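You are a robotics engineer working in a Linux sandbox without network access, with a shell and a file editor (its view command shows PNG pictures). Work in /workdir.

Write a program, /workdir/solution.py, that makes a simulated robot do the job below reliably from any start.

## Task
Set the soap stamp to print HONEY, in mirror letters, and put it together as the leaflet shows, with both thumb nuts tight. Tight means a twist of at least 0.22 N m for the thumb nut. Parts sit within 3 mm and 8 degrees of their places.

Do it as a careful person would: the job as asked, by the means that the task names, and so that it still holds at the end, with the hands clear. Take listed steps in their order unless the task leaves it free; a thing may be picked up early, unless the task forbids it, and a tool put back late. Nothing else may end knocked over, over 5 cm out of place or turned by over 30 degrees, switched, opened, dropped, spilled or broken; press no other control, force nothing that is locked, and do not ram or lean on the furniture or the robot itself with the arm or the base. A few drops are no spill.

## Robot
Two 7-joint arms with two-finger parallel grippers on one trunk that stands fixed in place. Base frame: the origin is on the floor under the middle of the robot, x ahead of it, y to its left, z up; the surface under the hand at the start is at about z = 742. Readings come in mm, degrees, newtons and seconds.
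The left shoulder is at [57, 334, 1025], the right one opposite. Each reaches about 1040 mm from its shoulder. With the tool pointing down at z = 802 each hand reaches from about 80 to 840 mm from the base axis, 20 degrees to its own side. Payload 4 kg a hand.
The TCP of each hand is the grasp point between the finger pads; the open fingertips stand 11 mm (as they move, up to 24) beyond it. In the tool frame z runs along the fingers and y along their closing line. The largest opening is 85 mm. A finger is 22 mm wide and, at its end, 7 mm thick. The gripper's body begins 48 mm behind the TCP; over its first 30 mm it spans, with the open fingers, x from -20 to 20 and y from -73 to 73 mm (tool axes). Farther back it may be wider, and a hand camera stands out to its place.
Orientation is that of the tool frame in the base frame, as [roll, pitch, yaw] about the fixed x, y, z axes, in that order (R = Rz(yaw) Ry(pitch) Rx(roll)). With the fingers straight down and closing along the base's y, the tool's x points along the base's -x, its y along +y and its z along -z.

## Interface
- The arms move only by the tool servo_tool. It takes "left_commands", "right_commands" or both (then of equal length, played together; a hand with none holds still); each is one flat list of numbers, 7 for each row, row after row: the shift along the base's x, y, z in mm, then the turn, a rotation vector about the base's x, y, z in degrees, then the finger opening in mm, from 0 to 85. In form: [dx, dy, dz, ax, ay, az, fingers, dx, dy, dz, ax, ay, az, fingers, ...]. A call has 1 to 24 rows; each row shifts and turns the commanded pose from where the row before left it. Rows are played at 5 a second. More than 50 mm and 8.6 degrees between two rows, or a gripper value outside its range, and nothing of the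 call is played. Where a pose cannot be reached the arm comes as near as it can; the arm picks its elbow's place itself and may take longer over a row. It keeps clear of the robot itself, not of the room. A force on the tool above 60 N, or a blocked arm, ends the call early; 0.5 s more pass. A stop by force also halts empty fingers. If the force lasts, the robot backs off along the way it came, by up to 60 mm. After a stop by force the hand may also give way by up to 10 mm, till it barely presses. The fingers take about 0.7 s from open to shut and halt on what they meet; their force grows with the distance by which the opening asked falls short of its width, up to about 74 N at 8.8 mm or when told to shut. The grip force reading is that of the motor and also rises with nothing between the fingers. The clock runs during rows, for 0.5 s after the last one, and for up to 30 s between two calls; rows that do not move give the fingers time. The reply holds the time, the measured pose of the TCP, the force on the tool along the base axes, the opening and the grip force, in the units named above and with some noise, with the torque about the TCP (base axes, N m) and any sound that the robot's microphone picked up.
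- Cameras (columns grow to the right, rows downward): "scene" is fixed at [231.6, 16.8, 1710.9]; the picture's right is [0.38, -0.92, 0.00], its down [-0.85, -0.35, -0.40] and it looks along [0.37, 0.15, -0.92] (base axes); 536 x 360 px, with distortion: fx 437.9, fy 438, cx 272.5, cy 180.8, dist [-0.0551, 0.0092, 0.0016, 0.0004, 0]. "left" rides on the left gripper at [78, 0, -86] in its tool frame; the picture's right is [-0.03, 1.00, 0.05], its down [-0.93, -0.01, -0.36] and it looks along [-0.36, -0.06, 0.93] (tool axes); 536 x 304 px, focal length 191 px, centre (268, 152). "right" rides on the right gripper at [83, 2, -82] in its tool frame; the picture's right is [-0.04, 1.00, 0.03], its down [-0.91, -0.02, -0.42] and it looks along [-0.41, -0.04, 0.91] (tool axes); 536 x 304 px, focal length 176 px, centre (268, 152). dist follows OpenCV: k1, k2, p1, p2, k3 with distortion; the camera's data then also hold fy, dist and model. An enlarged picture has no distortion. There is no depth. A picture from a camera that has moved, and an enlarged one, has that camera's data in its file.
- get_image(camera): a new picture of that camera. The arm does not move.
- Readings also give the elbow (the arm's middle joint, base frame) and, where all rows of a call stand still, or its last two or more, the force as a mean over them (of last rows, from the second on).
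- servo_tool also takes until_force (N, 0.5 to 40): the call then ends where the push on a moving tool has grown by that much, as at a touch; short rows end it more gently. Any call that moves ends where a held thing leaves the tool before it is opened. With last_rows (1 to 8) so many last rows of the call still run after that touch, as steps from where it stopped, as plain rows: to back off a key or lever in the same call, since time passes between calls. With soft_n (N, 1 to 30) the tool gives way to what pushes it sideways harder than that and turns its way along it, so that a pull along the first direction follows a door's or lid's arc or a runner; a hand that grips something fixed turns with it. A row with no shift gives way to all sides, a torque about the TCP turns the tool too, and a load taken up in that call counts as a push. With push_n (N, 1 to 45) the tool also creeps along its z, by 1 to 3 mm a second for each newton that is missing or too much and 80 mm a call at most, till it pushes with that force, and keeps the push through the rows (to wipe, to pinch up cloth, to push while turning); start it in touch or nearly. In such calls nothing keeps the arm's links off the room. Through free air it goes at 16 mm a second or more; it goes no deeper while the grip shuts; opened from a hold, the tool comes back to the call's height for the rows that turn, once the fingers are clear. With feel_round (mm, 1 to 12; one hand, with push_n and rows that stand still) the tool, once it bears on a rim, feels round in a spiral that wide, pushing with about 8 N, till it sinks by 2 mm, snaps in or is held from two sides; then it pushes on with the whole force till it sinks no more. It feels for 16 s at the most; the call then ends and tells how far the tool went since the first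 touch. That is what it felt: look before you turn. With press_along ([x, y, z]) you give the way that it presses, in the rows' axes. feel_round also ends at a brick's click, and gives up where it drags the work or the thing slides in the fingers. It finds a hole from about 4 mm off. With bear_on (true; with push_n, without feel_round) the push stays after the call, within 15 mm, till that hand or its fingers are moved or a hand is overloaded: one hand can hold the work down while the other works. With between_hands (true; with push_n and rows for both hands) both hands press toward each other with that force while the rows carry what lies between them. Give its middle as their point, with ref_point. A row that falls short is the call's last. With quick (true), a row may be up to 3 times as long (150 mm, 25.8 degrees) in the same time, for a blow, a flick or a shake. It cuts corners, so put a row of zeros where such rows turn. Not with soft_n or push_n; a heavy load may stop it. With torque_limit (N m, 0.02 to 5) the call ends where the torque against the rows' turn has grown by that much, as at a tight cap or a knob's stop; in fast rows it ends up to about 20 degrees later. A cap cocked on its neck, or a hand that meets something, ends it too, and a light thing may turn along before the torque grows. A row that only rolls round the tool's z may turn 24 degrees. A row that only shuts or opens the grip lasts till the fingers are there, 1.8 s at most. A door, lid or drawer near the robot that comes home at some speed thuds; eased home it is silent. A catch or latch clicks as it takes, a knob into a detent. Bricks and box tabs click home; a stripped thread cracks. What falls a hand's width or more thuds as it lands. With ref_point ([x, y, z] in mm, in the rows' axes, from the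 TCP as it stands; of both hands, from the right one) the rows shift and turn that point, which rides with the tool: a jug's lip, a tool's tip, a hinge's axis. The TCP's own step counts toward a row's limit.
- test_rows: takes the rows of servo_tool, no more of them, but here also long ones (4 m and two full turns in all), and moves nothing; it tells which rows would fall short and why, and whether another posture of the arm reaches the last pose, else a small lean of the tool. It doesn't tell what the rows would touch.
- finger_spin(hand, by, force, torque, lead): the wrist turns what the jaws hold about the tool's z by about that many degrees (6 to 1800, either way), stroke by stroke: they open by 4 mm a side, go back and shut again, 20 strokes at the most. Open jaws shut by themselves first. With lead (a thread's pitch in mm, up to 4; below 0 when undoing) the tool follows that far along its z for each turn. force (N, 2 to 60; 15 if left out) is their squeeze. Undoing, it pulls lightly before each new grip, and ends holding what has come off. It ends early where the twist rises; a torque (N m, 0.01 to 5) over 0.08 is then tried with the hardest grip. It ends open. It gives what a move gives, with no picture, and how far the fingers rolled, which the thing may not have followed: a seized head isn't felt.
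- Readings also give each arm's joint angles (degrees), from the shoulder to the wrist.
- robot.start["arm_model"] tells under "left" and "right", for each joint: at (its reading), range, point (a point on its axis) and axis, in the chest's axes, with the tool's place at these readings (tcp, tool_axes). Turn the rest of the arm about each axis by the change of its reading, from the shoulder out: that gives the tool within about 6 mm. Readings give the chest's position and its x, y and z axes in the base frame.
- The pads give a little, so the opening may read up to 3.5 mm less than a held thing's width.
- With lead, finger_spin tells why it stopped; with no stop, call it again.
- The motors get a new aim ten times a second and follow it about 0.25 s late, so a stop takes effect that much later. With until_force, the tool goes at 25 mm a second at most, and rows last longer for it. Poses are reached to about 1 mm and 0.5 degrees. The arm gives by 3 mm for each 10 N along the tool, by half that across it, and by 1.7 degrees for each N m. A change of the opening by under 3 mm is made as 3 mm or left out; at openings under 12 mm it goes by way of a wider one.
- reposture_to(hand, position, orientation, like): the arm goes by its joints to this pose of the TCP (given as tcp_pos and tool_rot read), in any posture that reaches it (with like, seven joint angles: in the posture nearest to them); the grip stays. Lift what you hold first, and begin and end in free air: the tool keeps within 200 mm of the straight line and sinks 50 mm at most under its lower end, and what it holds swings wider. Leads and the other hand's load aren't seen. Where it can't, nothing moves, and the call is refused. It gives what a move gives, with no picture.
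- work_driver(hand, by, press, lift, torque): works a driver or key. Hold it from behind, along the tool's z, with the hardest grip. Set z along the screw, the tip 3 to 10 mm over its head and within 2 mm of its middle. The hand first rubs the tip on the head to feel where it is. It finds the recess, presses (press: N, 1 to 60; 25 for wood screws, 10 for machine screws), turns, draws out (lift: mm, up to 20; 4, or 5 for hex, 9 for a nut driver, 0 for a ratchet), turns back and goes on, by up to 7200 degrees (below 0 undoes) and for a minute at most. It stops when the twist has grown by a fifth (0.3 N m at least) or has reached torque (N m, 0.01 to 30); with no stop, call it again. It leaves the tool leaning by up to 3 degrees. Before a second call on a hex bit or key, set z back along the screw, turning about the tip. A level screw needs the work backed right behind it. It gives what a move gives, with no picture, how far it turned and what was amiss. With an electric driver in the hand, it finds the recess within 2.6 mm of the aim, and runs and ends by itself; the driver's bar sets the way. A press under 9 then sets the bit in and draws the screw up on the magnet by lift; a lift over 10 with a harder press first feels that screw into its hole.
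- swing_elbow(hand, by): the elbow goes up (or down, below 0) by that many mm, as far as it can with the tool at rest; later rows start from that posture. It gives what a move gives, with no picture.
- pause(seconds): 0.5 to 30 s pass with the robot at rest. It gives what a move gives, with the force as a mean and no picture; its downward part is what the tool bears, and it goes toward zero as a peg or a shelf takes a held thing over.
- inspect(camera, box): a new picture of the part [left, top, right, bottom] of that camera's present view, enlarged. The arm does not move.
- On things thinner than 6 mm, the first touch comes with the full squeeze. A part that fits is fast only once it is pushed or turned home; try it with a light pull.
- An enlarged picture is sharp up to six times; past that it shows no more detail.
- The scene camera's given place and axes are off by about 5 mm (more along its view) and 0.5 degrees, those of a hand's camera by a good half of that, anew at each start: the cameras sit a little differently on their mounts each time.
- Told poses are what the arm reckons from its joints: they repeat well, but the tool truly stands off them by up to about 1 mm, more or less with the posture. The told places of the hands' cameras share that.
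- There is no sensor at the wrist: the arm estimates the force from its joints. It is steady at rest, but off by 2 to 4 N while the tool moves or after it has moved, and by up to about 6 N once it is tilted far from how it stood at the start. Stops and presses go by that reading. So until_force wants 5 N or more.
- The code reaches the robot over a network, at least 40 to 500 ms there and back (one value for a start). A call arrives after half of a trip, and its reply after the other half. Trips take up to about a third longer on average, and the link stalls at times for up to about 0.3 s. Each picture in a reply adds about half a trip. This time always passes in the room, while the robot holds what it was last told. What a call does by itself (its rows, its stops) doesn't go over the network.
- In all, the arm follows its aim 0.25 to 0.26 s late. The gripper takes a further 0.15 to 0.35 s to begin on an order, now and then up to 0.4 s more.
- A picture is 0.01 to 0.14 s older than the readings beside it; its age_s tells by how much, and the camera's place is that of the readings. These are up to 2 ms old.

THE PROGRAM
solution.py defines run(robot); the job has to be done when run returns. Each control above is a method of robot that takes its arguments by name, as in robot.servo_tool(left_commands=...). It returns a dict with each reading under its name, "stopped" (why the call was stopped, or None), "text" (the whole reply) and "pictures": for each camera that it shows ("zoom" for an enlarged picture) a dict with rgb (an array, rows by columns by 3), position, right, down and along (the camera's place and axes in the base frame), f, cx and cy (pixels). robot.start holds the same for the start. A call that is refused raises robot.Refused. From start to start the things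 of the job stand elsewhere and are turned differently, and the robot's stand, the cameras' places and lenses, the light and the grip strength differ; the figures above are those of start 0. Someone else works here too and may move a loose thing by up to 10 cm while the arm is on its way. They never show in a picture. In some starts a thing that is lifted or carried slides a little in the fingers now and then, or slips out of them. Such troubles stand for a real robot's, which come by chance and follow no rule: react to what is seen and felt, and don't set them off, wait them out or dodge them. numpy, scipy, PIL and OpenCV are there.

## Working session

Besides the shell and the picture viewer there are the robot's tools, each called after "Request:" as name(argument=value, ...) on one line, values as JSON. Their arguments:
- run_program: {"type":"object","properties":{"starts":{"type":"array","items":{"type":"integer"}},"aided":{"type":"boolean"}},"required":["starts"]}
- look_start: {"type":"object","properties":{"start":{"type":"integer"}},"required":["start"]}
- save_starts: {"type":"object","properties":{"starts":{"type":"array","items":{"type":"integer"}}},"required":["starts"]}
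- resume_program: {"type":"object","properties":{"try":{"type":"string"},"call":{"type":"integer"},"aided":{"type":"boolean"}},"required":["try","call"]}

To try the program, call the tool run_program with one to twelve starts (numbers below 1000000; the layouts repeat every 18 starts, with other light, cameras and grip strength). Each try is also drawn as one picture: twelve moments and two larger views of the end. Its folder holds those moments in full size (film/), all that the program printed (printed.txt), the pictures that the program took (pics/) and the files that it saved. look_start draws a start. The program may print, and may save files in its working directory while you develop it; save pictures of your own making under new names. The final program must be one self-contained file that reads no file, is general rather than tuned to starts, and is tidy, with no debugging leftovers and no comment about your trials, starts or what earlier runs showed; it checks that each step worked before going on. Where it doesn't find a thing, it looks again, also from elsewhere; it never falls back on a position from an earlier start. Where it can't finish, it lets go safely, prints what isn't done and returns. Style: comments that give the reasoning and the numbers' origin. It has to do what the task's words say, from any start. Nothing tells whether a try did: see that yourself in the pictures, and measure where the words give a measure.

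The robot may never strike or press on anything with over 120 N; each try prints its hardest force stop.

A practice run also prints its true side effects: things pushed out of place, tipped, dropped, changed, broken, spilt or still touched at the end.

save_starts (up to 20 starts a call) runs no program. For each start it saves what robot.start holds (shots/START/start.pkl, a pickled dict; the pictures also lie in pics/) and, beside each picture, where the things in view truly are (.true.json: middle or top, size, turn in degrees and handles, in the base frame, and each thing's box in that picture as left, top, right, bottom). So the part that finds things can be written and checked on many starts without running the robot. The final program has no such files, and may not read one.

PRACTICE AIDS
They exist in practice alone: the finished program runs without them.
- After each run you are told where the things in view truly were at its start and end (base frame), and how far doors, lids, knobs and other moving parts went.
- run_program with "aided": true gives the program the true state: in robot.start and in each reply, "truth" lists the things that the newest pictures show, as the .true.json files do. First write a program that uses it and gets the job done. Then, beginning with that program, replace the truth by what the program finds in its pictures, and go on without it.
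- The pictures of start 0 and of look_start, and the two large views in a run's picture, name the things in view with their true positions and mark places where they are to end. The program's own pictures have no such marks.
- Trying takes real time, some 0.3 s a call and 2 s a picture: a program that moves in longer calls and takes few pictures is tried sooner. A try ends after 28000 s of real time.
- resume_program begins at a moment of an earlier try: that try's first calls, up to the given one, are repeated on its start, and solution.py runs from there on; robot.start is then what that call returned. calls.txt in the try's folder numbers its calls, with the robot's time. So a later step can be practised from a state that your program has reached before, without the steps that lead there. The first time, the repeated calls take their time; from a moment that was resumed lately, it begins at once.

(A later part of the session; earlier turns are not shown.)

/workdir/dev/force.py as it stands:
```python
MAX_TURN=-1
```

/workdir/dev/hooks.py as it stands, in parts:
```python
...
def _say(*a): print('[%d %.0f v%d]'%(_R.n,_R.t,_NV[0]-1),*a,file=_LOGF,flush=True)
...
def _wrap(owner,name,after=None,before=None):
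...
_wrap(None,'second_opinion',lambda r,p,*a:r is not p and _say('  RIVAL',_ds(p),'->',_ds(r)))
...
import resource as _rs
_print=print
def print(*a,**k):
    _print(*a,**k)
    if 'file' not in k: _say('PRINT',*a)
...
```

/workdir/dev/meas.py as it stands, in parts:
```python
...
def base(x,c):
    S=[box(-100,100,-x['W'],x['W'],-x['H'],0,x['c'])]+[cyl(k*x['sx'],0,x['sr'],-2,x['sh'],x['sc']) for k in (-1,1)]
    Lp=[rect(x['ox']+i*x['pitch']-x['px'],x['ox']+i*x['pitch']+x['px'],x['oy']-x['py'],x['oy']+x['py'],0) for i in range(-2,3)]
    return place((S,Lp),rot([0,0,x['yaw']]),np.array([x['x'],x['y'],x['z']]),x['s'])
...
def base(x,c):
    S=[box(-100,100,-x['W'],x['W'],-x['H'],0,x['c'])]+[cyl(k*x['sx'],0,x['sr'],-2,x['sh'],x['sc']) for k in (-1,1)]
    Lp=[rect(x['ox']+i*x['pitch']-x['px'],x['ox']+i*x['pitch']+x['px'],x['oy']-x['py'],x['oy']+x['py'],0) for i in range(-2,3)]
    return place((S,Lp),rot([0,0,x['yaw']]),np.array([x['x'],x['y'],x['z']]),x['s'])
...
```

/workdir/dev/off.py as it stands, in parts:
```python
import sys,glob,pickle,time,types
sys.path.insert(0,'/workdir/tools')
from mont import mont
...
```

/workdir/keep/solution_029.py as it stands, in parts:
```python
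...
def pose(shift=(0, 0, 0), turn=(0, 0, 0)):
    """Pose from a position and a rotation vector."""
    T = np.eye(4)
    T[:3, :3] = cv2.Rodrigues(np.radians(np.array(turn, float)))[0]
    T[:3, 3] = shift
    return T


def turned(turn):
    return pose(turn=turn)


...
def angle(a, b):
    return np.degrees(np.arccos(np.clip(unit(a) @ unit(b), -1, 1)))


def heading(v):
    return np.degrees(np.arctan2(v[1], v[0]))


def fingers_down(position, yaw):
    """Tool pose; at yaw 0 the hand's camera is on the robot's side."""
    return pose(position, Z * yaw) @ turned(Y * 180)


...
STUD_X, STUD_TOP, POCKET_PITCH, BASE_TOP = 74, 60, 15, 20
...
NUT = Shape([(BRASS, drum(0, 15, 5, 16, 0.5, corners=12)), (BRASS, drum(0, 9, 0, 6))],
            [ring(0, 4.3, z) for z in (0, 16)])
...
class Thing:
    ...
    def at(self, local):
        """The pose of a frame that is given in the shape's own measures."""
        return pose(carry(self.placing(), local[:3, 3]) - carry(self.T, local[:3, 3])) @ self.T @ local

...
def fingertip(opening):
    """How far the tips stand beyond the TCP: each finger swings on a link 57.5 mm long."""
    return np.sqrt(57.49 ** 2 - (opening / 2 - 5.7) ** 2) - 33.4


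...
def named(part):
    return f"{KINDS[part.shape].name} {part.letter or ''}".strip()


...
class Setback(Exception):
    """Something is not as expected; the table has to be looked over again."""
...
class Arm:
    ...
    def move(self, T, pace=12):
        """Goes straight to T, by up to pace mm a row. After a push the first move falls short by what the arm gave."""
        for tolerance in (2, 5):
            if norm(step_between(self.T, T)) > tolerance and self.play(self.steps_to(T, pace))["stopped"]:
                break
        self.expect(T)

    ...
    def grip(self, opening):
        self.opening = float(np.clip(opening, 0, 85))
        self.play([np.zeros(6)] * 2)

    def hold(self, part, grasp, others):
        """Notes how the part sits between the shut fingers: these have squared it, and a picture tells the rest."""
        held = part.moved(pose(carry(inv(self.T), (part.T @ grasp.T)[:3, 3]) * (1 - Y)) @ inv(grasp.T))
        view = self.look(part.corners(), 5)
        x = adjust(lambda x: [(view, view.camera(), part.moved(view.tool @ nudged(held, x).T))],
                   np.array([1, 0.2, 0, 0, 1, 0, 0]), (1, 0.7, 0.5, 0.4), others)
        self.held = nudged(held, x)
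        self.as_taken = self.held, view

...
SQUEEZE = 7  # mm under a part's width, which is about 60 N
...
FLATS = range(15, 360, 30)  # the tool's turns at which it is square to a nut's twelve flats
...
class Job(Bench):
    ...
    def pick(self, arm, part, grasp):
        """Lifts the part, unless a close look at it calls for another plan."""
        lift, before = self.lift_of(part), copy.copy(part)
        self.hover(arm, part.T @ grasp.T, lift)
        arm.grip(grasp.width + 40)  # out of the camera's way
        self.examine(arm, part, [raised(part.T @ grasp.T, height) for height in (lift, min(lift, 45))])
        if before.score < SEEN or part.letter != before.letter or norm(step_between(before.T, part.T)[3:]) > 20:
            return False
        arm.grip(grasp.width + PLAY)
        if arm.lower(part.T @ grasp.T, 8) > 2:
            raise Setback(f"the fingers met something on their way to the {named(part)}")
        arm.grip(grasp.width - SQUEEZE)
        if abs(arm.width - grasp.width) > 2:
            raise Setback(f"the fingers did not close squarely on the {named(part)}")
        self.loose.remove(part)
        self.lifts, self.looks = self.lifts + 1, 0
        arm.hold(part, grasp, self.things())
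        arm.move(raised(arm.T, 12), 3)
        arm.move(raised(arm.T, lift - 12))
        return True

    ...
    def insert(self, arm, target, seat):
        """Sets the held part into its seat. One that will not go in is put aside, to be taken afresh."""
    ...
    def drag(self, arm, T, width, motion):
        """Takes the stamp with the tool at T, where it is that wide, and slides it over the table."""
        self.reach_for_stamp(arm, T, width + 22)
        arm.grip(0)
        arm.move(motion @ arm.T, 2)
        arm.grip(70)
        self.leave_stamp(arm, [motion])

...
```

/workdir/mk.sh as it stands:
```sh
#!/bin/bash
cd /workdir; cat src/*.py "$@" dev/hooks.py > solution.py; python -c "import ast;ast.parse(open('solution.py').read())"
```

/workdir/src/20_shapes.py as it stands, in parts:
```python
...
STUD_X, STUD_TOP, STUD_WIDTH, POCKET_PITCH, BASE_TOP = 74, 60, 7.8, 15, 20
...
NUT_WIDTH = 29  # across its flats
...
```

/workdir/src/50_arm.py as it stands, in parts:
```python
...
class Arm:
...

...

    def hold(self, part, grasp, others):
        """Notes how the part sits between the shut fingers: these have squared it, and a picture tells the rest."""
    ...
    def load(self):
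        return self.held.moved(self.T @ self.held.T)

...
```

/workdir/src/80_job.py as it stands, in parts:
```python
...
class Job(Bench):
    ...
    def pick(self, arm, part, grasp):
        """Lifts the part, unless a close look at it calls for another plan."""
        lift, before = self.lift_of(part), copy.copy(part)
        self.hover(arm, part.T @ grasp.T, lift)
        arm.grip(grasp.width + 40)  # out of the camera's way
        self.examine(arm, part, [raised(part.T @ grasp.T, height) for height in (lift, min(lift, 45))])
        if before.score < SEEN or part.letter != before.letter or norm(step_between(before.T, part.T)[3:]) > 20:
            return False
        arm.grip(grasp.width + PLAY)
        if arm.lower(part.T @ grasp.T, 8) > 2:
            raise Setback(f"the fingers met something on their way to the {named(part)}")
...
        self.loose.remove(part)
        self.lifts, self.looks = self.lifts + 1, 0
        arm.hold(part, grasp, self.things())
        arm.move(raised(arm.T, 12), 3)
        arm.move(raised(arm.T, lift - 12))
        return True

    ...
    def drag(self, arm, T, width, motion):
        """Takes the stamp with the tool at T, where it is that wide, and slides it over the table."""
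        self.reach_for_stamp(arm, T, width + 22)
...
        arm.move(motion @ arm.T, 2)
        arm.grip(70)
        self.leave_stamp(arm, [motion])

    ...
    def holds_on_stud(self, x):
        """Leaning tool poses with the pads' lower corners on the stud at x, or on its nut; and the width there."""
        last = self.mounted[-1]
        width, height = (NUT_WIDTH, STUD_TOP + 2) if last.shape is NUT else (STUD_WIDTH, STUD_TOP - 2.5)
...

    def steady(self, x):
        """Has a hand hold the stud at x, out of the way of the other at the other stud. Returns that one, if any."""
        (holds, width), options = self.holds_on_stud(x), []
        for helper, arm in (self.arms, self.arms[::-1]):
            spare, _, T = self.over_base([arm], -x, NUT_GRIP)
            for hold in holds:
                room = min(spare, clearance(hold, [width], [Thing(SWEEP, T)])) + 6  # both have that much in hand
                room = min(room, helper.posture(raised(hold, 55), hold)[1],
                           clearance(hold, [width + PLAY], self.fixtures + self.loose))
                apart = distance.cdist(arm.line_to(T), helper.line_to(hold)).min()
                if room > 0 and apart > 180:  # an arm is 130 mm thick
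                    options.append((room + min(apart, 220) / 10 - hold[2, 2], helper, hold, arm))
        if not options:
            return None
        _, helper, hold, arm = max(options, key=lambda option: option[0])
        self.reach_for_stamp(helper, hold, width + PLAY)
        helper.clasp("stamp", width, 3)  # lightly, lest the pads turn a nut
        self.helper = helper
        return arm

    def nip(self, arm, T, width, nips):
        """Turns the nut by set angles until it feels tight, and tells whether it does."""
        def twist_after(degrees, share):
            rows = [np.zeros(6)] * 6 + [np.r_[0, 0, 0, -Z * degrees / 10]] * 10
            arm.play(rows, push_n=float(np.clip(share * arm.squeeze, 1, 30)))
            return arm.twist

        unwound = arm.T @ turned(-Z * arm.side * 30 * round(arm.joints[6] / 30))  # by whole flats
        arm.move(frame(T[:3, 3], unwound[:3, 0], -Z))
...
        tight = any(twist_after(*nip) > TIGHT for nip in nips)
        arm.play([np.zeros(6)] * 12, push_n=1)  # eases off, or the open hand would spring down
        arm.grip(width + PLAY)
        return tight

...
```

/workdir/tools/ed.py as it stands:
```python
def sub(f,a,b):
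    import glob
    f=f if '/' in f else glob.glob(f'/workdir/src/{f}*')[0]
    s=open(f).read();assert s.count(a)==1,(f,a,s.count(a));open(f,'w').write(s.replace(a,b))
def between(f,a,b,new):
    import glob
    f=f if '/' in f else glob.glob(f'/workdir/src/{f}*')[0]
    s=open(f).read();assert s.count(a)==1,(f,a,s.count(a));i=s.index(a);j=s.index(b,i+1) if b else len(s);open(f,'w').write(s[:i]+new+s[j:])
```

```bash
cd /workdir && python - <<'E'
import sys
sys.path.insert(0,'/workdir/tools')
from ed import *
sub('50','''    def hold(self, part''','''    def clasp(self, name, width, squeeze=85):
        """Shuts the fingers on something of that width, aiming so many mm under it."""
        self.grip(width - squeeze)
        if abs(self.width - width) > 2:
            raise Setback(f"the fingers did not close squarely on the {name}")

    def hold(self, part''')
sub('80','''        arm.grip(grasp.width - SQUEEZE)
        if abs(arm.width - grasp.width) > 2:
            raise Setback(f"the fingers did not close squarely on the {named(part)}")
''','''        arm.clasp(named(part), grasp.width, SQUEEZE)
''')
sub('80','''        arm.grip(0)
        if abs(arm.width - width) > 3:
            raise Setback("the fingers did not close squarely on the thumb nut")
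''','''        arm.clasp("thumb nut", width)
''')
sub('80','''        arm.grip(0)
        arm.move(motion''','''        arm.clasp("stamp", width)
        arm.move(motion''')
sub('80','''helper.grip(width - 3)  #''','''helper.clasp("stamp", width, 3)  #''')
between('80','''        width, height = (NUT_WIDTH''','''    def steady(''','''        width, height = (NUT_WIDTH, STUD_TOP + 2) if last.shape is NUT else (STUD_WIDTH, STUD_TOP - 2.5)
        leans = [turned(Y * side * tilt) @ pose([side * 6, 0, 5 - fingertip(width)])
                 for side in (-1, 1) for tilt in (40, 48, 56)]
        return [self.base.at(fingers_down([x, 0, height], yaw)) @ lean
                for yaw in FLATS + heading(last.T[:, 0]) for lean in leans], width * self.base.size

''')
s=open('dev/hooks.py').read()
s=s.replace("import resource as _rs","_wrap(Arm,'clasp',lambda r,a,n,w,*_:n=='stamp' and _say('  CLASP',a.name,'%.1f/%.1f'%(a.width,w),'F',a.squeeze,'tilt %.0f'%angle(a.T[:3,2],-Z),a.T[:3,3]))\nimport resource as _rs")
open('dev/hooks.py','w').write(s)
E
awk 'length>120' src/*.py; ./mk.sh dev/force.py
cat > dev/spin.sh <<'E'
for r in "$@"; do echo "== $r"; awk '/finger_spin/{f=1} f&&/reply|REFUSED|NIP|SEEK|NUT|PRINT|END|CLASP|WAY|LOWER 8|Error/' runs/$r/log.txt | grep -v ": 720.0\|until_force': 12" | sed "s/reply finger_spin {'hand': //; s/'by'.*'lead': 1}//; s/the twist at the wrist rose to the torque asked for/TORQ/; s/fingers rolled//; s/  */ /g" | cut -c1-${W:-170}; done
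E
```

```text
(no output)
```

Request:
run_program(starts=[21,31,52,53,55,62])

```text
start 21: the program ran to its end; ended at 1860 s after 1057 calls; force stops 0; side effects: none; picture: runs/030_start21/film.png
truly, at the start (base frame, mm): stamp base middle [664.0, -10.0, 767.0], turned -1.0 degrees; brass letter h block middle [768.0, 142.0, 755.0], turned 2.0 degrees; brass letter o block middle [537.0, 271.0, 746.0], turned 11.0 degrees; brass letter n block middle [639.0, 113.0, 749.0], turned 177.0 degrees; brass letter e block middle [614.0, 276.0, 763.0], turned 92.0 degrees; brass letter y block middle [752.0, 228.0, 755.0], turned 64.0 degrees; window clamp middle [733.0, -247.0, 763.0], turned 96.0 degrees; black spacer middle [575.0, -228.0, 753.0], turned 77.0 degrees; red bar guide middle [654.0, -183.0, 756.0], turned -81.0 degrees; black spacer middle [591.0, -293.0, 753.0], turned 7.0 degrees; red bar guide middle [650.0, -283.0, 756.0], turned -94.0 degrees; thumb nut middle [605.0, -175.0, 754.0], turned -130.0 degrees; thumb nut middle [557.0, -335.0, 754.0], turned 128.0 degrees; brass letter l block middle [616.0, 202.0, 763.0], turned 92.0 degrees; brass letter k block middle [615.0, 239.0, 763.0], turned -88.0 degrees; type board middle [657.0, 222.0, 747.0], turned -88.0 degrees
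truly, at the end (base frame, mm): stamp base middle [625.0, -15.0, 767.0], turned -4.0 degrees; brass letter h block middle [653.0, -17.0, 768.0], turned -4.0 degrees; brass letter o block middle [638.0, -16.0, 767.0], turned 176.0 degrees; brass letter n block middle [625.0, -16.0, 767.0], turned -4.0 degrees; brass letter e block middle [611.0, -14.0, 767.0], turned -4.0 degrees; brass letter y block middle [597.0, -14.0, 768.0], turned -4.0 degrees; window clamp middle [625.0, -16.0, 776.0], turned -4.0 degrees; black spacer middle [693.0, -20.0, 765.0], turned 70.0 degrees; red bar guide middle [568.0, -12.0, 785.0], turned 176.0 degrees; black spacer middle [556.0, -11.0, 765.0], turned 30.0 degrees; red bar guide middle [682.0, -19.0, 785.0], turned -4.0 degrees; thumb nut middle [693.0, -20.0, 795.0], turned 74.0 degrees; thumb nut middle [556.0, -11.0, 795.0], turned 28.0 degrees; brass letter k block middle [615.0, 239.0, 763.0], turned -88.0 degrees; brass letter l block middle [616.0, 202.0, 763.0], turned 92.0 degrees; type board middle [657.0, 222.0, 747.0], turned -88.0 degrees
The stamp is set to HONEY and both nuts are tight.

start 31: the program ran to its end; ended at 1790 s after 1096 calls; force stops 0; side effects: none; picture: runs/030_start31/film.png
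truly, at the start (base frame, mm): stamp base middle [633.0, -138.0, 771.0], turned -177.0 degrees; brass letter h block middle [809.0, 41.0, 758.0], turned 100.0 degrees; brass letter o block middle [808.0, 89.0, 758.0], turned -6.0 degrees; brass letter n block middle [632.0, 98.0, 766.0], turned -106.0 degrees; brass letter e block middle [648.0, -13.0, 751.0], turned -17.0 degrees; brass letter y block middle [823.0, 151.0, 758.0], turned 149.0 degrees; window clamp middle [719.0, -331.0, 765.0], turned 103.0 degrees; black spacer middle [553.0, -283.0, 755.0], turned -134.0 degrees; red bar guide middle [647.0, -283.0, 758.0], turned -74.0 degrees; black spacer middle [584.0, -349.0, 755.0], turned -38.0 degrees; red bar guide middle [631.0, -396.0, 758.0], turned -67.0 degrees; thumb nut middle [574.0, -230.0, 756.0], turned 109.0 degrees; thumb nut middle [582.0, -420.0, 756.0], turned -94.0 degrees; brass letter l block middle [646.0, 136.0, 766.0], turned 69.0 degrees; fittings board middle [650.0, -326.0, 750.0], turned -89.0 degrees; brass letter k block middle [660.0, 174.0, 766.0], turned -111.0 degrees
truly, at the end (base frame, mm): stamp base middle [636.0, -137.0, 771.0], turned -177.0 degrees; brass letter h block middle [605.0, -138.0, 771.0], turned -177.0 degrees; brass letter o block middle [620.0, -138.0, 771.0], turned 3.0 degrees; brass letter n block middle [636.0, -137.0, 771.0], turned 3.0 degrees; brass letter e block middle [651.0, -136.0, 771.0], turned -177.0 degrees; brass letter y block middle [666.0, -135.0, 771.0], turned -177.0 degrees; window clamp middle [636.0, -137.0, 780.0], turned -177.0 degrees; black spacer middle [560.0, -141.0, 768.0], turned -117.0 degrees; red bar guide middle [699.0, -134.0, 791.0], turned 3.0 degrees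; black spacer middle [711.0, -132.0, 768.0], turned -34.0 degrees; red bar guide middle [573.0, -140.0, 791.0], turned -177.0 degrees; thumb nut middle [711.0, -133.0, 801.0], turned 33.0 degrees; thumb nut middle [560.0, -141.0, 801.0], turned -117.0 degrees; brass letter k block middle [660.0, 174.0, 766.0], turned -111.0 degrees; brass letter l block middle [645.0, 135.0, 766.0], turned 69.0 degrees; fittings board middle [650.0, -326.0, 750.0], turned -89.0 degrees
Looking again: the thumb nut is not where it should be.
The stamp is set to HONEY and both nuts are tight.

start 52: the program ran to its end; ended at 1668 s after 1133 calls; force stops 0; side effects: none; picture: runs/030_start52/film.png
truly, at the start (base frame, mm): stamp base middle [585.0, 59.0, 771.0], turned -157.0 degrees; brass letter h block middle [723.0, 330.0, 759.0], turned -175.0 degrees; brass letter o block middle [600.0, 161.0, 759.0], turned -160.0 degrees; brass letter n block middle [539.0, 185.0, 759.0], turned -129.0 degrees; brass letter e block middle [705.0, 274.0, 759.0], turned 27.0 degrees; brass letter y block middle [729.0, 206.0, 759.0], turned 20.0 degrees; window clamp middle [713.0, -178.0, 768.0], turned -106.0 degrees; black spacer middle [564.0, -120.0, 756.0], turned 5.0 degrees; red bar guide middle [655.0, -124.0, 760.0], turned 93.0 degrees; black spacer middle [537.0, -180.0, 756.0], turned 36.0 degrees; red bar guide middle [627.0, -237.0, 760.0], turned -85.0 degrees; thumb nut middle [643.0, -68.0, 758.0], turned -65.0 degrees; thumb nut middle [750.0, -191.0, 758.0], turned 20.0 degrees; fittings board middle [649.0, -178.0, 752.0], turned -105.0 degrees; brass letter l block middle [551.0, 260.0, 766.0], turned 86.0 degrees; brass letter k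 block middle [553.0, 298.0, 766.0], turned -94.0 degrees
truly, at the end (base frame, mm): stamp base middle [585.0, 59.0, 771.0], turned -157.0 degrees; brass letter h block middle [559.0, 48.0, 771.0], turned 23.0 degrees; brass letter o block middle [572.0, 54.0, 771.0], turned -157.0 degrees; brass letter n block middle [585.0, 59.0, 771.0], turned -157.0 degrees; brass letter e block middle [599.0, 65.0, 771.0], turned -157.0 degrees; brass letter y block middle [611.0, 70.0, 771.0], turned -157.0 degrees; window clamp middle [585.0, 59.0, 779.0], turned -157.0 degrees; black spacer middle [651.0, 86.0, 768.0], turned 14.0 degrees; red bar guide middle [640.0, 82.0, 789.0], turned 23.0 degrees; black spacer middle [520.0, 32.0, 768.0], turned 65.0 degrees; red bar guide middle [531.0, 36.0, 789.0], turned -158.0 degrees; thumb nut middle [650.0, 86.0, 799.0], turned 44.0 degrees; thumb nut middle [520.0, 32.0, 799.0], turned 134.0 degrees; brass letter k block middle [553.0, 298.0, 766.0], turned -94.0 degrees; brass letter l block middle [551.0, 260.0, 766.0], turned 86.0 degrees; type board middle [595.0, 277.0, 750.0], turned -94.0 degrees
Looking again: the fingers did not close squarely on the bar guide.
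The stamp is set to HONEY and both nuts are tight.

start 53: the program ran to its end; ended at 1714 s after 1394 calls; force stops 0; side effects: none; picture: runs/030_start53/film.png
truly, at the start (base frame, mm): stamp base middle [719.0, 186.0, 763.0], turned -41.0 degrees; brass letter h block middle [524.0, 371.0, 739.0], turned 8.0 degrees; brass letter o block middle [714.0, 324.0, 750.0], turned -65.0 degrees; brass letter n block middle [646.0, 309.0, 750.0], turned 25.0 degrees; brass letter e block middle [581.0, 481.0, 758.0], turned 97.0 degrees; brass letter y block middle [758.0, 438.0, 750.0], turned -45.0 degrees; window clamp middle [714.0, -19.0, 756.0], turned 92.0 degrees; black spacer middle [788.0, 4.0, 738.0], turned -158.0 degrees; red bar guide middle [642.0, 32.0, 750.0], turned 176.0 degrees; black spacer middle [625.0, -35.0, 746.0], turned -169.0 degrees; red bar guide middle [626.0, -85.0, 750.0], turned 151.0 degrees; thumb nut middle [597.0, 44.0, 748.0], turned 102.0 degrees; thumb nut middle [577.0, -14.0, 748.0], turned 6.0 degrees; brass letter l block middle [591.0, 398.0, 758.0], turned 97.0 degrees; brass letter k block middle [586.0, 439.0, 758.0], turned -83.0 degrees; type board middle [636.0, 425.0, 740.0], turned -82.0 degrees
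truly, at the end (base frame, mm): stamp base middle [692.0, 213.0, 763.0], turned -42.0 degrees; brass letter h block middle [715.0, 192.0, 763.0], turned 138.0 degrees; brass letter o block middle [703.0, 202.0, 763.0], turned -43.0 degrees; brass letter n block middle [692.0, 213.0, 763.0], turned -42.0 degrees; brass letter e block middle [680.0, 224.0, 763.0], turned -42.0 degrees; brass letter y block middle [669.0, 234.0, 763.0], turned -42.0 degrees; window clamp middle [692.0, 213.0, 773.0], turned 138.0 degrees; black spacer middle [635.0, 265.0, 760.0], turned -159.0 degrees; red bar guide middle [644.0, 257.0, 784.0], turned 138.0 degrees; black spacer middle [750.0, 161.0, 760.0], turned -140.0 degrees; red bar guide middle [740.0, 170.0, 784.0], turned -43.0 degrees; thumb nut middle [635.0, 265.0, 794.0], turned 18.0 degrees; thumb nut middle [749.0, 161.0, 794.0], turned -75.0 degrees; brass letter k block middle [586.0, 439.0, 758.0], turned -83.0 degrees; brass letter l block middle [591.0, 398.0, 758.0], turned 97.0 degrees; type board middle [636.0, 425.0, 740.0], turned -82.0 degrees
Looking again: the letter block H has slipped out of the fingers.
Looking again: the bar guide has slipped out of the fingers.
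The stamp is set to HONEY and both nuts are tight.

start 55: the program ran to its end; ended at 2639 s after 1590 calls; force stops 0; side effects: none; picture: runs/030_start55/film.png
truly, at the start (base frame, mm): stamp base middle [670.0, 16.0, 781.0], turned 23.0 degrees; brass letter h block middle [541.0, 198.0, 756.0], turned -90.0 degrees; brass letter o block middle [797.0, 178.0, 760.0], turned -55.0 degrees; brass letter n block middle [640.0, 150.0, 767.0], turned 172.0 degrees; brass letter e block middle [786.0, 258.0, 756.0], turned 107.0 degrees; brass letter y block middle [788.0, 215.0, 767.0], turned 18.0 degrees; window clamp middle [698.0, -242.0, 775.0], turned 69.0 degrees; black spacer middle [662.0, -156.0, 764.0], turned 7.0 degrees; red bar guide middle [623.0, -186.0, 768.0], turned -58.0 degrees; black spacer middle [541.0, -243.0, 764.0], turned 130.0 degrees; red bar guide middle [619.0, -265.0, 768.0], turned -110.0 degrees; thumb nut middle [581.0, -126.0, 765.0], turned -15.0 degrees; thumb nut middle [610.0, -319.0, 765.0], turned 19.0 degrees; brass letter l block middle [619.0, 250.0, 776.0], turned 79.0 degrees; fittings board middle [642.0, -243.0, 759.0], turned -100.0 degrees; brass letter k block middle [627.0, 292.0, 776.0], turned -101.0 degrees
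truly, at the end (base frame, mm): stamp base middle [630.0, 3.0, 781.0], turned 24.0 degrees; brass letter h block middle [601.0, -10.0, 781.0], turned -156.0 degrees; brass letter o block middle [616.0, -3.0, 781.0], turned 24.0 degrees; brass letter n block middle [630.0, 3.0, 781.0], turned -156.0 degrees; brass letter e block middle [645.0, 10.0, 781.0], turned -156.0 degrees; brass letter y block middle [660.0, 17.0, 781.0], turned -156.0 degrees; window clamp middle [630.0, 4.0, 791.0], turned 24.0 degrees; black spacer middle [558.0, -28.0, 778.0], turned 15.0 degrees; red bar guide middle [691.0, 31.0, 802.0], turned 24.0 degrees; black spacer middle [702.0, 36.0, 778.0], turned 137.0 degrees; red bar guide middle [570.0, -23.0, 802.0], turned -155.0 degrees; thumb nut middle [558.0, -29.0, 813.0], turned -50.0 degrees; thumb nut middle [703.0, 36.0, 813.0], turned 119.0 degrees; brass letter k block middle [629.0, 292.0, 776.0], turned -100.0 degrees; brass letter l block middle [620.0, 250.0, 776.0], turned 80.0 degrees; type board middle [672.0, 262.0, 757.0], turned -100.0 degrees
Looking again: no hand can take the letter block to its place.
Looking again: the letter block O is not where it should be.
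The stamp is set to HONEY and both nuts are tight.

start 62: the program ran to its end; ended at 1491 s after 1782 calls; force stops 0; side effects: none; picture: runs/030_start62/film.png
truly, at the start (base frame, mm): stamp base middle [618.0, 147.0, 768.0], turned -31.0 degrees; brass letter h block middle [689.0, 396.0, 764.0], turned 89.0 degrees; brass letter o block middle [760.0, 400.0, 756.0], turned -160.0 degrees; brass letter n block middle [751.0, 329.0, 746.0], turned -6.0 degrees; brass letter e block middle [575.0, 370.0, 764.0], turned 2.0 degrees; brass letter y block middle [770.0, 351.0, 756.0], turned -111.0 degrees; window clamp middle [699.0, -121.0, 766.0], turned 97.0 degrees; black spacer middle [554.0, -114.0, 754.0], turned 52.0 degrees; red bar guide middle [620.0, -79.0, 758.0], turned 40.0 degrees; black spacer middle [712.0, 10.0, 746.0], turned -106.0 degrees; red bar guide middle [636.0, -165.0, 758.0], turned 89.0 degrees; thumb nut middle [598.0, 4.0, 747.0], turned 53.0 degrees; thumb nut middle [573.0, -266.0, 756.0], turned 66.0 degrees; brass letter l block middle [608.0, 341.0, 764.0], turned 89.0 degrees; brass letter k block middle [609.0, 379.0, 764.0], turned -91.0 degrees; type board middle [651.0, 359.0, 747.0], turned -91.0 degrees
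truly, at the end (base frame, mm): stamp base middle [618.0, 147.0, 768.0], turned -31.0 degrees; brass letter h block middle [642.0, 133.0, 768.0], turned 149.0 degrees; brass letter o block middle [630.0, 140.0, 768.0], turned 149.0 degrees; brass letter n block middle [618.0, 147.0, 768.0], turned 149.0 degrees; brass letter e block middle [606.0, 155.0, 768.0], turned -31.0 degrees; brass letter y block middle [593.0, 162.0, 768.0], turned -31.0 degrees; window clamp middle [732.0, -6.0, 751.0], turned 132.0 degrees; black spacer middle [678.0, 111.0, 765.0], turned 67.0 degrees; red bar guide middle [620.0, -79.0, 758.0], turned 40.0 degrees; black spacer middle [558.0, 184.0, 765.0], turned -77.0 degrees; red bar guide middle [636.0, -165.0, 758.0], turned 89.0 degrees; thumb nut middle [598.0, 4.0, 747.0], turned 53.0 degrees; thumb nut middle [573.0, -266.0, 756.0], turned 66.0 degrees; brass letter k block middle [609.0, 379.0, 764.0], turned -91.0 degrees; brass letter l block middle [608.0, 341.0, 764.0], turned 89.0 degrees; type board middle [651.0, 359.0, 747.0], turned -91.0 degrees
Looking again: the window clamp has slipped out of the fingers.
Looking again: the fingers did not close squarely on the window clamp.
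Looking again: the fingers did not close squarely on the window clamp.
Looking again: the fingers did not close squarely on the window clamp.
Looking again: the fingers did not close squarely on the window clamp.
Looking again: the fingers did not close squarely on the window clamp.
Looking again: the fingers did not close squarely on the window clamp.
Not done: window clamp, bar guide, bar guide, thumb nut, thumb nut.
```

```bash
cd /workdir && rm -rf runs/*/pics; W=130 bash dev/spin.sh 030_start21 030_start31; for r in 52 53 55; do W=110 bash dev/spin.sh 030_start$r | grep -v "SEEK d\|tilt 0\| -0.[0-9]\] w\| 0\. \] w\| -1\.[0-9 ]*\] w"; done
```

```text
== 030_start21
[853 1234 v113] 'right', TORQ | : 71.0 | strokes: 3
[856 1243 v113] NIP [ 2.7 1.3 -0.1 0.1 -0.2 -26.1] w 26.9 26.9 F [2.3, -0.1, 9.5] Tz 0.32 grip 59.5
[857 1247 v113] NIP [ 0.5 1. -0.1 0.2 0. -5.1] w 26.9 26.9 F [1.0, -1.9, 14.1] Tz 0.18 grip 60.5
[858 1251 v113] NIP [ 0.4 0.3 -0.1 0. -0.2 -3.7] w 26.9 26.9 F [-1.4, -1.1, 18.6] Tz 0.49 grip 60.0
[859 1254 v113] NIP [-3.2 -2. -0.1 0.1 0.4 -0.5] w 26.9 26.9 F [1.0, 0.5, 0.1] Tz 0.06 grip 59.8
[868 1259 v114] SEEK d [ -2.5 -13.1 -11. ] 3.95 max 32.0
[874 1276 v114] CLASP right 46.4/46.4 F 59.2 tilt 1 [620.8 -23.4 790. ]
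[882 1285 v115] SEEK d [ 3.4 12.2 10.1] 3.90 max 30.1
[888 1309 v115] LOWER 8 short 1.4 [0. 0.1] F [-1.9, -0.9, 3.1]
[889 1311 v115] CLASP left 6.6/7.2 F 24.2 tilt 56 [696.5 -1.7 810.5]
[896 1329 v115] NIP [ 2.8 0.9 0.4 0.1 -0.3 79.8] w 26.9 26.9 F [-3.0, -4.0, 16.8] Tz 0.03 grip 59.5
[897 1332 v115] NIP [-0.9 -0.3 0. -0.1 0. 0.1] w 26.9 26.9 F [1.5, 0.2, 0.9] Tz 0.01 grip 59.4
[901 1351 v115] 'right', TORQ | : 47.0 | strokes: 2
[904 1361 v115] NIP [ 0.2 1.1 0. 0.1 -0.2 -26.4] w 26.9 26.9 F [-2.6, -4.4, 10.5] Tz 0.22 grip 59.6
[905 1365 v115] NIP [ 0.3 1.3 0. -0.1 -0.2 -4.9] w 26.9 26.9 F [-6.3, -2.6, 15.8] Tz 0.38 grip 59.9
[906 1368 v115] NIP [-0.2 -0.8 -0.1 0. 0. -0.4] w 26.9 26.9 F [-2.4, 1.3, 1.1] Tz 0.2 grip 59.0
[918 1387 v116] SEEK d [ 0. 0. -1.] 3.51 max 1.7
[924 1404 v116] CLASP right 46.4/46.4 F 58.9 tilt 0 [625. -11.2 790.3]
[931 1409 v117] SEEK d [-1.3 -3.7 0.2] 3.44 max 4.3
[931 1409 v117] NUT 2278.0
[952 1441 v121] SEEK d [ 0.6 -0.6 0.3] 1.81 max 1.3
[985 1695 v124] 'right', TORQ | : 71.0 | strokes: 3
[988 1705 v124] NIP [ 1.8 0.4 0. 0.4 -0.3 -26.2] w 26.9 26.9 F [-1.8, -3.0, 11.9] Tz 0.38 grip 60.0
[989 1708 v124] NIP [-0.8 -0.2 0.2 -0. 0.2 -0.4] w 26.9 26.9 F [-1.0, -1.7, 2.4] Tz 0.27 grip 60.0
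[995 1713 v125] SEEK d [ 1. 3. -4.] 3.15 max 10.1
[1001 1731 v125] CLASP right 46.4/46.4 F 59.4 tilt 0 [624.9 -11.4 790.7]
[1009 1738 v126] SEEK d [-0. -4. 3.] 3.78 max 9.1
[1016 1761 v126] CLASP left 27.3/26.9 F 22.6 tilt 40 [552. -5.9 816.7]
[1023 1779 v126] NIP [ 1. 0.8 0.1 -0. -0.2 79.6] w 27.3 27.3 F [-6.7, -3.8, 17.1] Tz 0.24 grip 60.1
[1024 1782 v126] NIP [-0.1 -0.1 0. 0. 0. 0. ] w 27.3 27.3 F [-1.3, -0.1, 1.3] Tz 0.23 grip 60.0
[1027 1801 v126] 'right', TORQ | : 47.0 | strokes: 2
[1030 1811 v126] NIP [ 0.5 0.3 -0.3 -0.2 -0.2 -26.6] w 27.3 27.3 F [-5.7, -3.2, 12.8] Tz 0.36 grip 59.9
[1031 1814 v126] NIP [-0.4 -0.6 0.2 -0. 0. -0.5] w 27.3 27.3 F [-1.5, -2.2, 2.0] Tz 0.27 grip 59.3
[1043 1830 v127] SEEK d [ 1. -1. 0.] 3.12 max 1.4
[1049 1848 v127] CLASP right 46.4/46.4 F 59.2 tilt 0 [626.3 -16.7 789.8]
[1056 1854 v128] SEEK d [-1. 0. 1.] 3.82 max 2.3
[1056 1854 v128] NUT 2278.0
[1057 1860 v128] PRINT The stamp is set to HONEY and both nuts are tight.
[1057 1860 v128] END real 3013 cpu 121 mem 568
== 030_start31
[938 1342 v123] 'right', TORQ | : 389.0 | strokes: 5
[940 1347 v123] NIP [ 2.1 0.8 0. 0.3 -0.4 -26.6] w 30.0 29.6 F [-0.4, 3.6, 12.2] Tz 0.04 grip 67.3
[941 1351 v123] NIP [ 0.8 -0.7 -0.3 0. -0.2 -5. ] w 29.6 29.6 F [-0.5, 1.3, 14.4] Tz 0.35 grip 67.6
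[942 1354 v123] NIP [-2.8 -0.5 0. -0. 0.4 -0.6] w 29.6 29.6 F [1.5, 3.2, 1.5] Tz -0.01 grip 68.0
[947 1359 v124] SEEK d [ 1.8 21.5 -16. ] 3.03 max 51.2
[953 1376 v124] CLASP right 51.1/51.0 F 66.5 tilt 0 [ 636.5 -115.8 793.2]
[961 1385 v125] SEEK d [ -2.3 -21.3 15.9] 3.34 max 51.0
[968 1411 v125] CLASP left 7.6/8.0 F 20.4 tilt 40 [ 552.8 -136.9 819.4]
[975 1429 v125] NIP [ 0.1 4.4 0.4 0.4 -0.4 80.2] w 29.6 29.6 F [-4.2, 1.3, 21.3] Tz -0.07 grip 67.3
[976 1432 v125] NIP [-0.5 -0.5 0.1 -0.2 -0. -0. ] w 29.6 29.6 F [1.3, 4.2, 1.0] Tz -0.03 grip 67.3
[982 1452 v125] 'right', TORQ | : 41.0 | strokes: 2
[985 1463 v125] NIP [ 0.9 -1.3 0.2 -0.1 0.2 -25.7] w 29.6 29.6 F [-5.9, 1.3, 13.2] Tz 0.55 grip 67.6
[986 1466 v125] NIP [-0.6 -1.3 -0.1 -0.1 -0.1 -1. ] w 29.6 29.6 F [-2.9, 0.7, 0.7] Tz 0.14 grip 67.6
[994 1485 v126] SEEK d [ 1.1 1.1 -0.1] 2.91 max 1.7
[1000 1502 v126] CLASP right 51.1/51.0 F 66.1 tilt 0 [ 634.7 -136.4 793.7]
[1007 1508 v127] SEEK d [ 0.2 -0.5 -0.3] 3.41 max 1.2
[1007 1508 v127] NUT 1870.0
[1031 1538 v131] SEEK d [-0.6 0.2 -0.1] 3.99 max 0.8
[1066 1734 v134] 'right', TORQ | : 362.0 | strokes: 4
[1069 1746 v134] NIP [ 2.3 -0.5 -0.3 -0.1 -0.2 -26.8] w 29.6 29.6 F [-0.7, 3.6, 12.5] Tz -0.04 grip 68.0
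[1070 1750 v134] NIP [ 0.5 0.5 -0.3 -0.1 -0.2 -4.7] w 29.6 29.6 F [-1.8, 3.4, 14.7] Tz 0.56 grip 67.8
[1071 1753 v134] NIP [-2.3 -1.9 -0.1 -0. 0.5 -0.4] w 29.6 29.6 F [-2.2, 0.1, 2.3] Tz -0.17 grip 67.6
[1080 1758 v135] SEEK d [ 0.3 -8.4 -5. ] 3.39 max 17.7
[1086 1776 v135] CLASP right 51.1/51.0 F 66.4 tilt 0 [ 635. -145.1 793.3]
[1094 1784 v136] SEEK d [0.7 8.4 5. ] 3.50 max 17.8
[1094 1784 v136] NUT 1802.0
[1095 1790 v136] PRINT The stamp is set to HONEY and both nuts are tight.
[1095 1790 v136] END real 2490 cpu 230 mem 448
== 030_start52
[925 1117 v116] 'left', TORQ | : 604.0 | strokes: 6
[927 1122 v116] NIP [ -0.1 0. -0.1 -0.4 -0. -25.8] w 27.6 27.6 F [-2.1, 2.2, 12.7] Tz 0.32 grip 60.9
[928 1126 v116] NIP [ 0. 0. -0.3 0. -0.1 -4.8] w 27.6 27.6 F [-4.4, 2.3, 15.7] Tz 0.53 grip 61.0
[956 1178 v118] CLASP right 6.8/7.4 F 54.8 tilt 40 [517.1 25. 817.2]
[963 1195 v118] NIP [ 0.2 0. 0.2 -0.1 -0.1 79.8] w 28.4 28.4 F [-5.4, 2.3, 19.2] Tz 0.03 grip 60.5
[964 1198 v118] NIP [0. 0. 0. 0. 0. 0.] w 28.4 28.4 F [2.0, -0.8, 1.1] Tz 0.03 grip 61.2
[966 1215 v118] 'left', TORQ | : 38.0 | strokes: 2
[969 1224 v118] NIP [ 0. 0.2 -0.3 -0.4 -0.1 -26.4] w 28.4 28.4 F [-0.8, 1.8, 11.1] Tz 0.52 grip 60.8
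[993 1266 v120] NUT 2082.0
[1056 1520 v127] 'right', TORQ | : 593.0 | strokes: 6
[1059 1528 v127] NIP [ 0. -0.3 -0.4 0.2 -0.3 -25.8] w 27.6 27.6 F [-2.7, -2.2, 13.0] Tz 0.14 grip 61.1
[1060 1532 v127] NIP [ 0.4 0. -0.2 -0.1 -0. -5. ] w 27.6 27.6 F [-4.1, -3.5, 15.4] Tz 0.49 grip 60.4
[1090 1578 v129] CLASP left 28.4/27.5 F 23.5 tilt 40 [652.1 91.9 819.9]
[1097 1596 v129] NIP [ 0.1 0. 0.5 0.3 -0.2 79.9] w 28.4 28.4 F [-3.9, -1.4, 17.4] Tz 0.04 grip 60.7
[1098 1599 v129] NIP [0. 0. 0. 0. 0. 0.] w 28.4 28.4 F [0.4, 2.2, 0.3] Tz 0.05 grip 60.9
[1103 1618 v129] 'right', TORQ | : 38.0 | strokes: 2
[1106 1626 v129] NIP [ 0. -0.1 -0.3 0.4 -0.2 -26.6] w 28.4 28.4 F [-1.9, -2.9, 12.6] Tz 0.42 grip 60.5
[1132 1662 v131] NUT 2071.0
[1133 1668 v131] PRINT The stamp is set to HONEY and both nuts are tight.
[1133 1668 v131] END real 2725 cpu 152 mem 450
== 030_start53
[1227 1294 v153] 'left', TORQ | : 415.0 | strokes: 5
[1230 1301 v153] NIP [ 2.2 0.2 0.1 0.2 -0.2 -26.8] w 30.4 30.4 F [0.6, -0.4, 9.6] Tz 0.14 grip 48.5
[1231 1305 v153] NIP [ 0.3 0.1 -0.1 -0.1 -0.4 -4.5] w 30.4 30.4 F [-0.1, -0.7, 10.8] Tz 0.43 grip 49.1
[1263 1354 v155] CLASP right 7.7/8.2 F 19.7 tilt 56 [742.1 150.8 808.4]
[1270 1370 v155] NIP [ 0.8 -1.1 0.1 0. -0.1 79.9] w 30.4 30.4 F [-8.2, -1.7, 15.2] Tz -0.09 grip 49.1
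[1271 1374 v155] NIP [ 0. 0. 0. -0.1 0.1 0.1] w 30.4 30.4 F [-2.6, -2.7, 0.7] Tz -0.09 grip 48.9
[1275 1391 v155] 'left', TORQ | : 42.0 | strokes: 2
[1278 1400 v155] NIP [ 1.3 0.6 -0.2 -0.1 -0.5 -26. ] w 30.4 30.4 F [-4.1, 1.3, 8.6] Tz 0.4 grip 48.8
[1305 1436 v157] NUT 1897.0
[1364 1666 v164] 'left', TORQ | : 427.0 | strokes: 5
[1367 1673 v164] NIP [ 2.5 1.4 -0.3 -0.1 -0.6 -26.4] w 30.4 30.4 F [-1.7, -2.0, 10.6] Tz 0.0 grip 48.4
[1368 1677 v164] NIP [-0.1 -0.1 0. 0. -0.1 -4.2] w 30.4 30.4 F [-0.4, -2.5, 12.2] Tz 0.33 grip 48.5
[1384 1700 v165] CLASP left 52.5/52.3 F 48.7 tilt 1 [705. 226.6 784.4]
[1393 1707 v166] NUT 1867.0
[1394 1714 v166] PRINT The stamp is set to HONEY and both nuts are tight.
[1394 1714 v166] END real 2393 cpu 193 mem 657
== 030_start55
[1370 1998 v168] 'left', TORQ | : 1.0 | strokes: 2
[1372 2004 v168] NIP [ -0.3 -0.2 -0.2 -0.1 -0. -25.4] w 30.8 30.8 F [-2.9, 2.1, 13.5] Tz 0.26 grip 73.7
[1373 2008 v168] NIP [-0.1 0. -0.1 -0.1 -0.1 -4.8] w 30.8 30.8 F [-4.6, 5.0, 18.8] Tz 0.64 grip 73.9
[1408 2074 v170] CLASP right 8.0/8.3 F 22.5 tilt 40 [555.8 -36.8 830.7]
[1415 2093 v170] NIP [-0.2 0.3 -0.1 0.2 -0. 80.1] w 31.6 31.6 F [-5.7, 2.3, 24.3] Tz -0.2 grip 73.0
[1416 2096 v170] NIP [ 0. 0. 0. -0. -0. 0.1] w 31.6 31.6 F [-0.1, 0.6, 0.9] Tz -0.17 grip 73.6
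[1421 2116 v170] 'left', TORQ | : 42.0 | strokes: 2
[1424 2126 v170] NIP [ -0.1 0. -0.4 -0.3 -0.3 -25.8] w 31.6 31.6 F [-2.2, -0.3, 13.5] Tz 0.41 grip 74.0
[1454 2175 v172] NUT 2203.0
[1508 2444 v179] 'right', TORQ | : 684.0 | strokes: 6
[1511 2454 v179] NIP [ 0. -0.1 -0.2 -0. -0.3 -26.1] w 30.8 30.8 F [-3.1, -2.8, 15.4] Tz -0.27 grip 73.4
[1512 2458 v179] NIP [-0.1 0.3 -0.5 0. 0.1 -4.9] w 30.8 31.2 F [-7.7, -4.6, 18.4] Tz 0.64 grip 73.8
[1543 2520 v181] CLASP left 31.6/31.0 F 32.6 tilt 40 [704.8 42.6 835. ]
[1550 2540 v181] NIP [-0.9 0.2 0. -0.1 -0.1 80. ] w 31.2 31.2 F [-4.6, -3.8, 23.7] Tz 0.0 grip 73.9
[1551 2543 v181] NIP [ 0. 0. 0. 0. -0. 0.1] w 31.2 31.2 F [1.3, 1.5, 0.7] Tz 0.02 grip 73.5
[1556 2563 v181] 'right', TORQ | : 42.0 | strokes: 2
[1559 2573 v181] NIP [ 0.2 -0.3 -0.3 0.1 -0.1 -26.2] w 31.2 30.8 F [-5.0, -4.0, 13.5] Tz -0.13 grip 73.6
[1560 2577 v181] NIP [ 0. 0. -0.3 -0.1 -0.2 -4.9] w 30.8 30.8 F [-6.2, -1.2, 16.0] Tz 0.23 grip 73.1
[1561 2581 v181] NIP [ 0.1 0. -0.4 0. -0.1 -4. ] w 30.8 30.8 F [-6.9, -4.1, 20.8] Tz 1.08 grip 74.1
[1589 2632 v183] NUT 2166.0
[1590 2639 v183] PRINT The stamp is set to HONEY and both nuts are tight.
[1590 2639 v183] END real 3399 cpu 196 mem 674
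```

```bash
cd /workdir && awk '/PLAN.*clamp/{f=1} f' runs/030_start62/log.txt | grep -v "type_board\|leaflet\|  [KL] \[" | head -42 | cut -c1-190; python - <<'E'
import pickle
st,log=pickle.load(open('/workdir/runs/030_start62/rec.pkl','rb'))
print([(n,h,x[h+'_gripper_width'],x[h+'_grasp_force'],x[h+'_tcp_pos'],x[h+'_wrist_force']) for n,name,k,x in log for h in ('left','right') if n>800 and h+'_commands' in k and k[h+'_commands'][6]<45][:4])
E
```

```text
[566 633 v84] PLAN left clamp [ 698.8 -120.2  767.1] y-82.7 t0.0 s0.55 -> clamp [617.3 148.  776.3] y-31.1 t0.0 s0.00 w47.0 tilt 30/30 tip [ 2.8  0.  -2.1] final
[577 643 v86]   SEEN clamp [ 698.4 -119.6  767.1] y-82.7 t0.0 s0.59 d [-0.4  0.5  0. ]
[587 654 v87]   HOLD w47.1/47.0 off [ 0.4  0.  -0.4] r-0.3
[590 661 v87]   reply reposture_to {'hand': 'left'} stopped (left hand): the held thing left the tool | 
[590 661 v87] PRINT Looking again: the window clamp has slipped out of the fingers.
[773 756 v103]   SEEK d [0.2 0.2 0. ] 4.70 max 0.4
[773 756 v103] STOCK table 740.1 size 0.940 wall 686
    base [617.5 148.2 768.3] y-31.1 t0.0 s4.70
    fittings_board [ 650.8 -141.7  749.9] y-73.7 t0.0 s0.51
    nut [598.8   4.4 746.9] y-6.5 t0.0 s0.80
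    guide [619.6 -78.6 758.1] y40.4 t0.0 s0.77
    guide [ 636.2 -165.2  759. ] y88.6 t0.0 s0.70
    nut [ 573.9 -265.4  756.5] y6.8 t0.0 s0.69
    clamp [716.9 -15.5 753.2] y-55.3 t0.0 s0.51
[773 756 v103] PLAN left clamp [716.9 -15.5 753.2] y-55.3 t0.0 s0.51 -> clamp [617.5 148.2 776.3] y-31.1 t0.0 s0.00 w47.0 tilt 30/30 tip [24.5  0.  10.4] final
[784 786 v105]   SEEN clamp [716.3 -15.6 753.2] y-55.4 t0.0 s0.65 d [-0.6 -0.1 -0. ]
[789 795 v105] PRINT Looking again: the fingers did not close squarely on the window clamp.
[972 893 v121]   SEEK d [ 0.2 -0.1 -0. ] 4.56 max 0.3
[972 893 v121]   LEANING [572.   176.   756.07] clamp [603.9 133.4 743.1] y-31.5 t137.1 s0.35
[972 893 v121]   LEANING [664.   118.   756.07] clamp [620.7 113.8 767.9] y152.5 t112.0 s0.19
[972 893 v121]   LEANING [690.    36.   756.07] clamp [721.   -7.8 747.9] y127.7 t171.2 s0.33
[972 893 v121]   LEANING [754.   -52.   756.07] clamp [724.2 -10.8 750.6] y127.8 t14.9 s0.52
[972 893 v121] STOCK table 740.1 size 0.940 wall 685
    base [617.7 148.1 768.3] y-31.1 t0.0 s4.56
    fittings_board [ 651.1 -141.6  749.5] y-73.7 t0.0 s0.54
    nut [598.8   4.5 746.6] y-7.0 t0.0 s0.82
    guide [619.5 -79.2 759. ] y39.5 t0.0 s0.74
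    nut [ 574.1 -265.6  756.3] y7.2 t0.0 s0.67
    guide [ 636.2 -165.3  759.3] y88.6 t0.0 s0.66
    clamp [724.2 -10.8 750.6] y127.8 t14.9 s0.52
[972 893 v121] PLAN left clamp [724.2 -10.8 750.6] y127.8 t14.9 s0.52 -> clamp [617.7 148.1 776.3] y148.9 t0.0 s0.00 w47.0 tilt 33/30 tip [-24.5   0.   10.4] final
[983 934 v123]   SEEN clamp [723.8 -10.6 750.6] y127.7 t14.9 s0.64 d [-0.4  0.1 -0.1]
[988 943 v123] PRINT Looking again: the fingers did not close squarely on the window clamp.
[1170 1037 v139]   SEEK d [-0.2 -0.1  0. ] 4.30 max 0.3
[1170 1037 v139] STOCK table 740.1 size 0.940 wall 686
    base [617.5 148.  768.3] y-31.1 t0.0 s4.30
    fittings_board [ 650.8 -141.8  749.9] y-73.7 t0.0 s0.54
    nut [598.4   4.5 746.4] y-6.7 t0.0 s0.77
    guide [619.5 -79.1 758.5] y40.0 t0.0 s0.76
    guide [ 636.4 -165.2  758.6] y89.0 t0.0 s0.73
    nut [ 573.8 -265.3  756.5] y6.4 t0.0 s0.70
    clamp [725.5 -10.2 750.8] y128.0 t14.3 s0.53
[(988, 'left', 40.5, 0.9, [737.1, -18.1, 774.9], [0.2, 1.7, 1.5]), (989, 'left', 40.5, 0.1, [737.2, -17.6, 863.6], [1.6, 2.3, 0.7]), (1186, 'left', 39.9, 1.0, [738.5, -16.2, 774.8], [1.0, 0.0, 1.1]), (1187, 'left', 39.9, 0.0, [737.7, -16.5, 865.7], [2.4, 2.5, -0.8])]
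```

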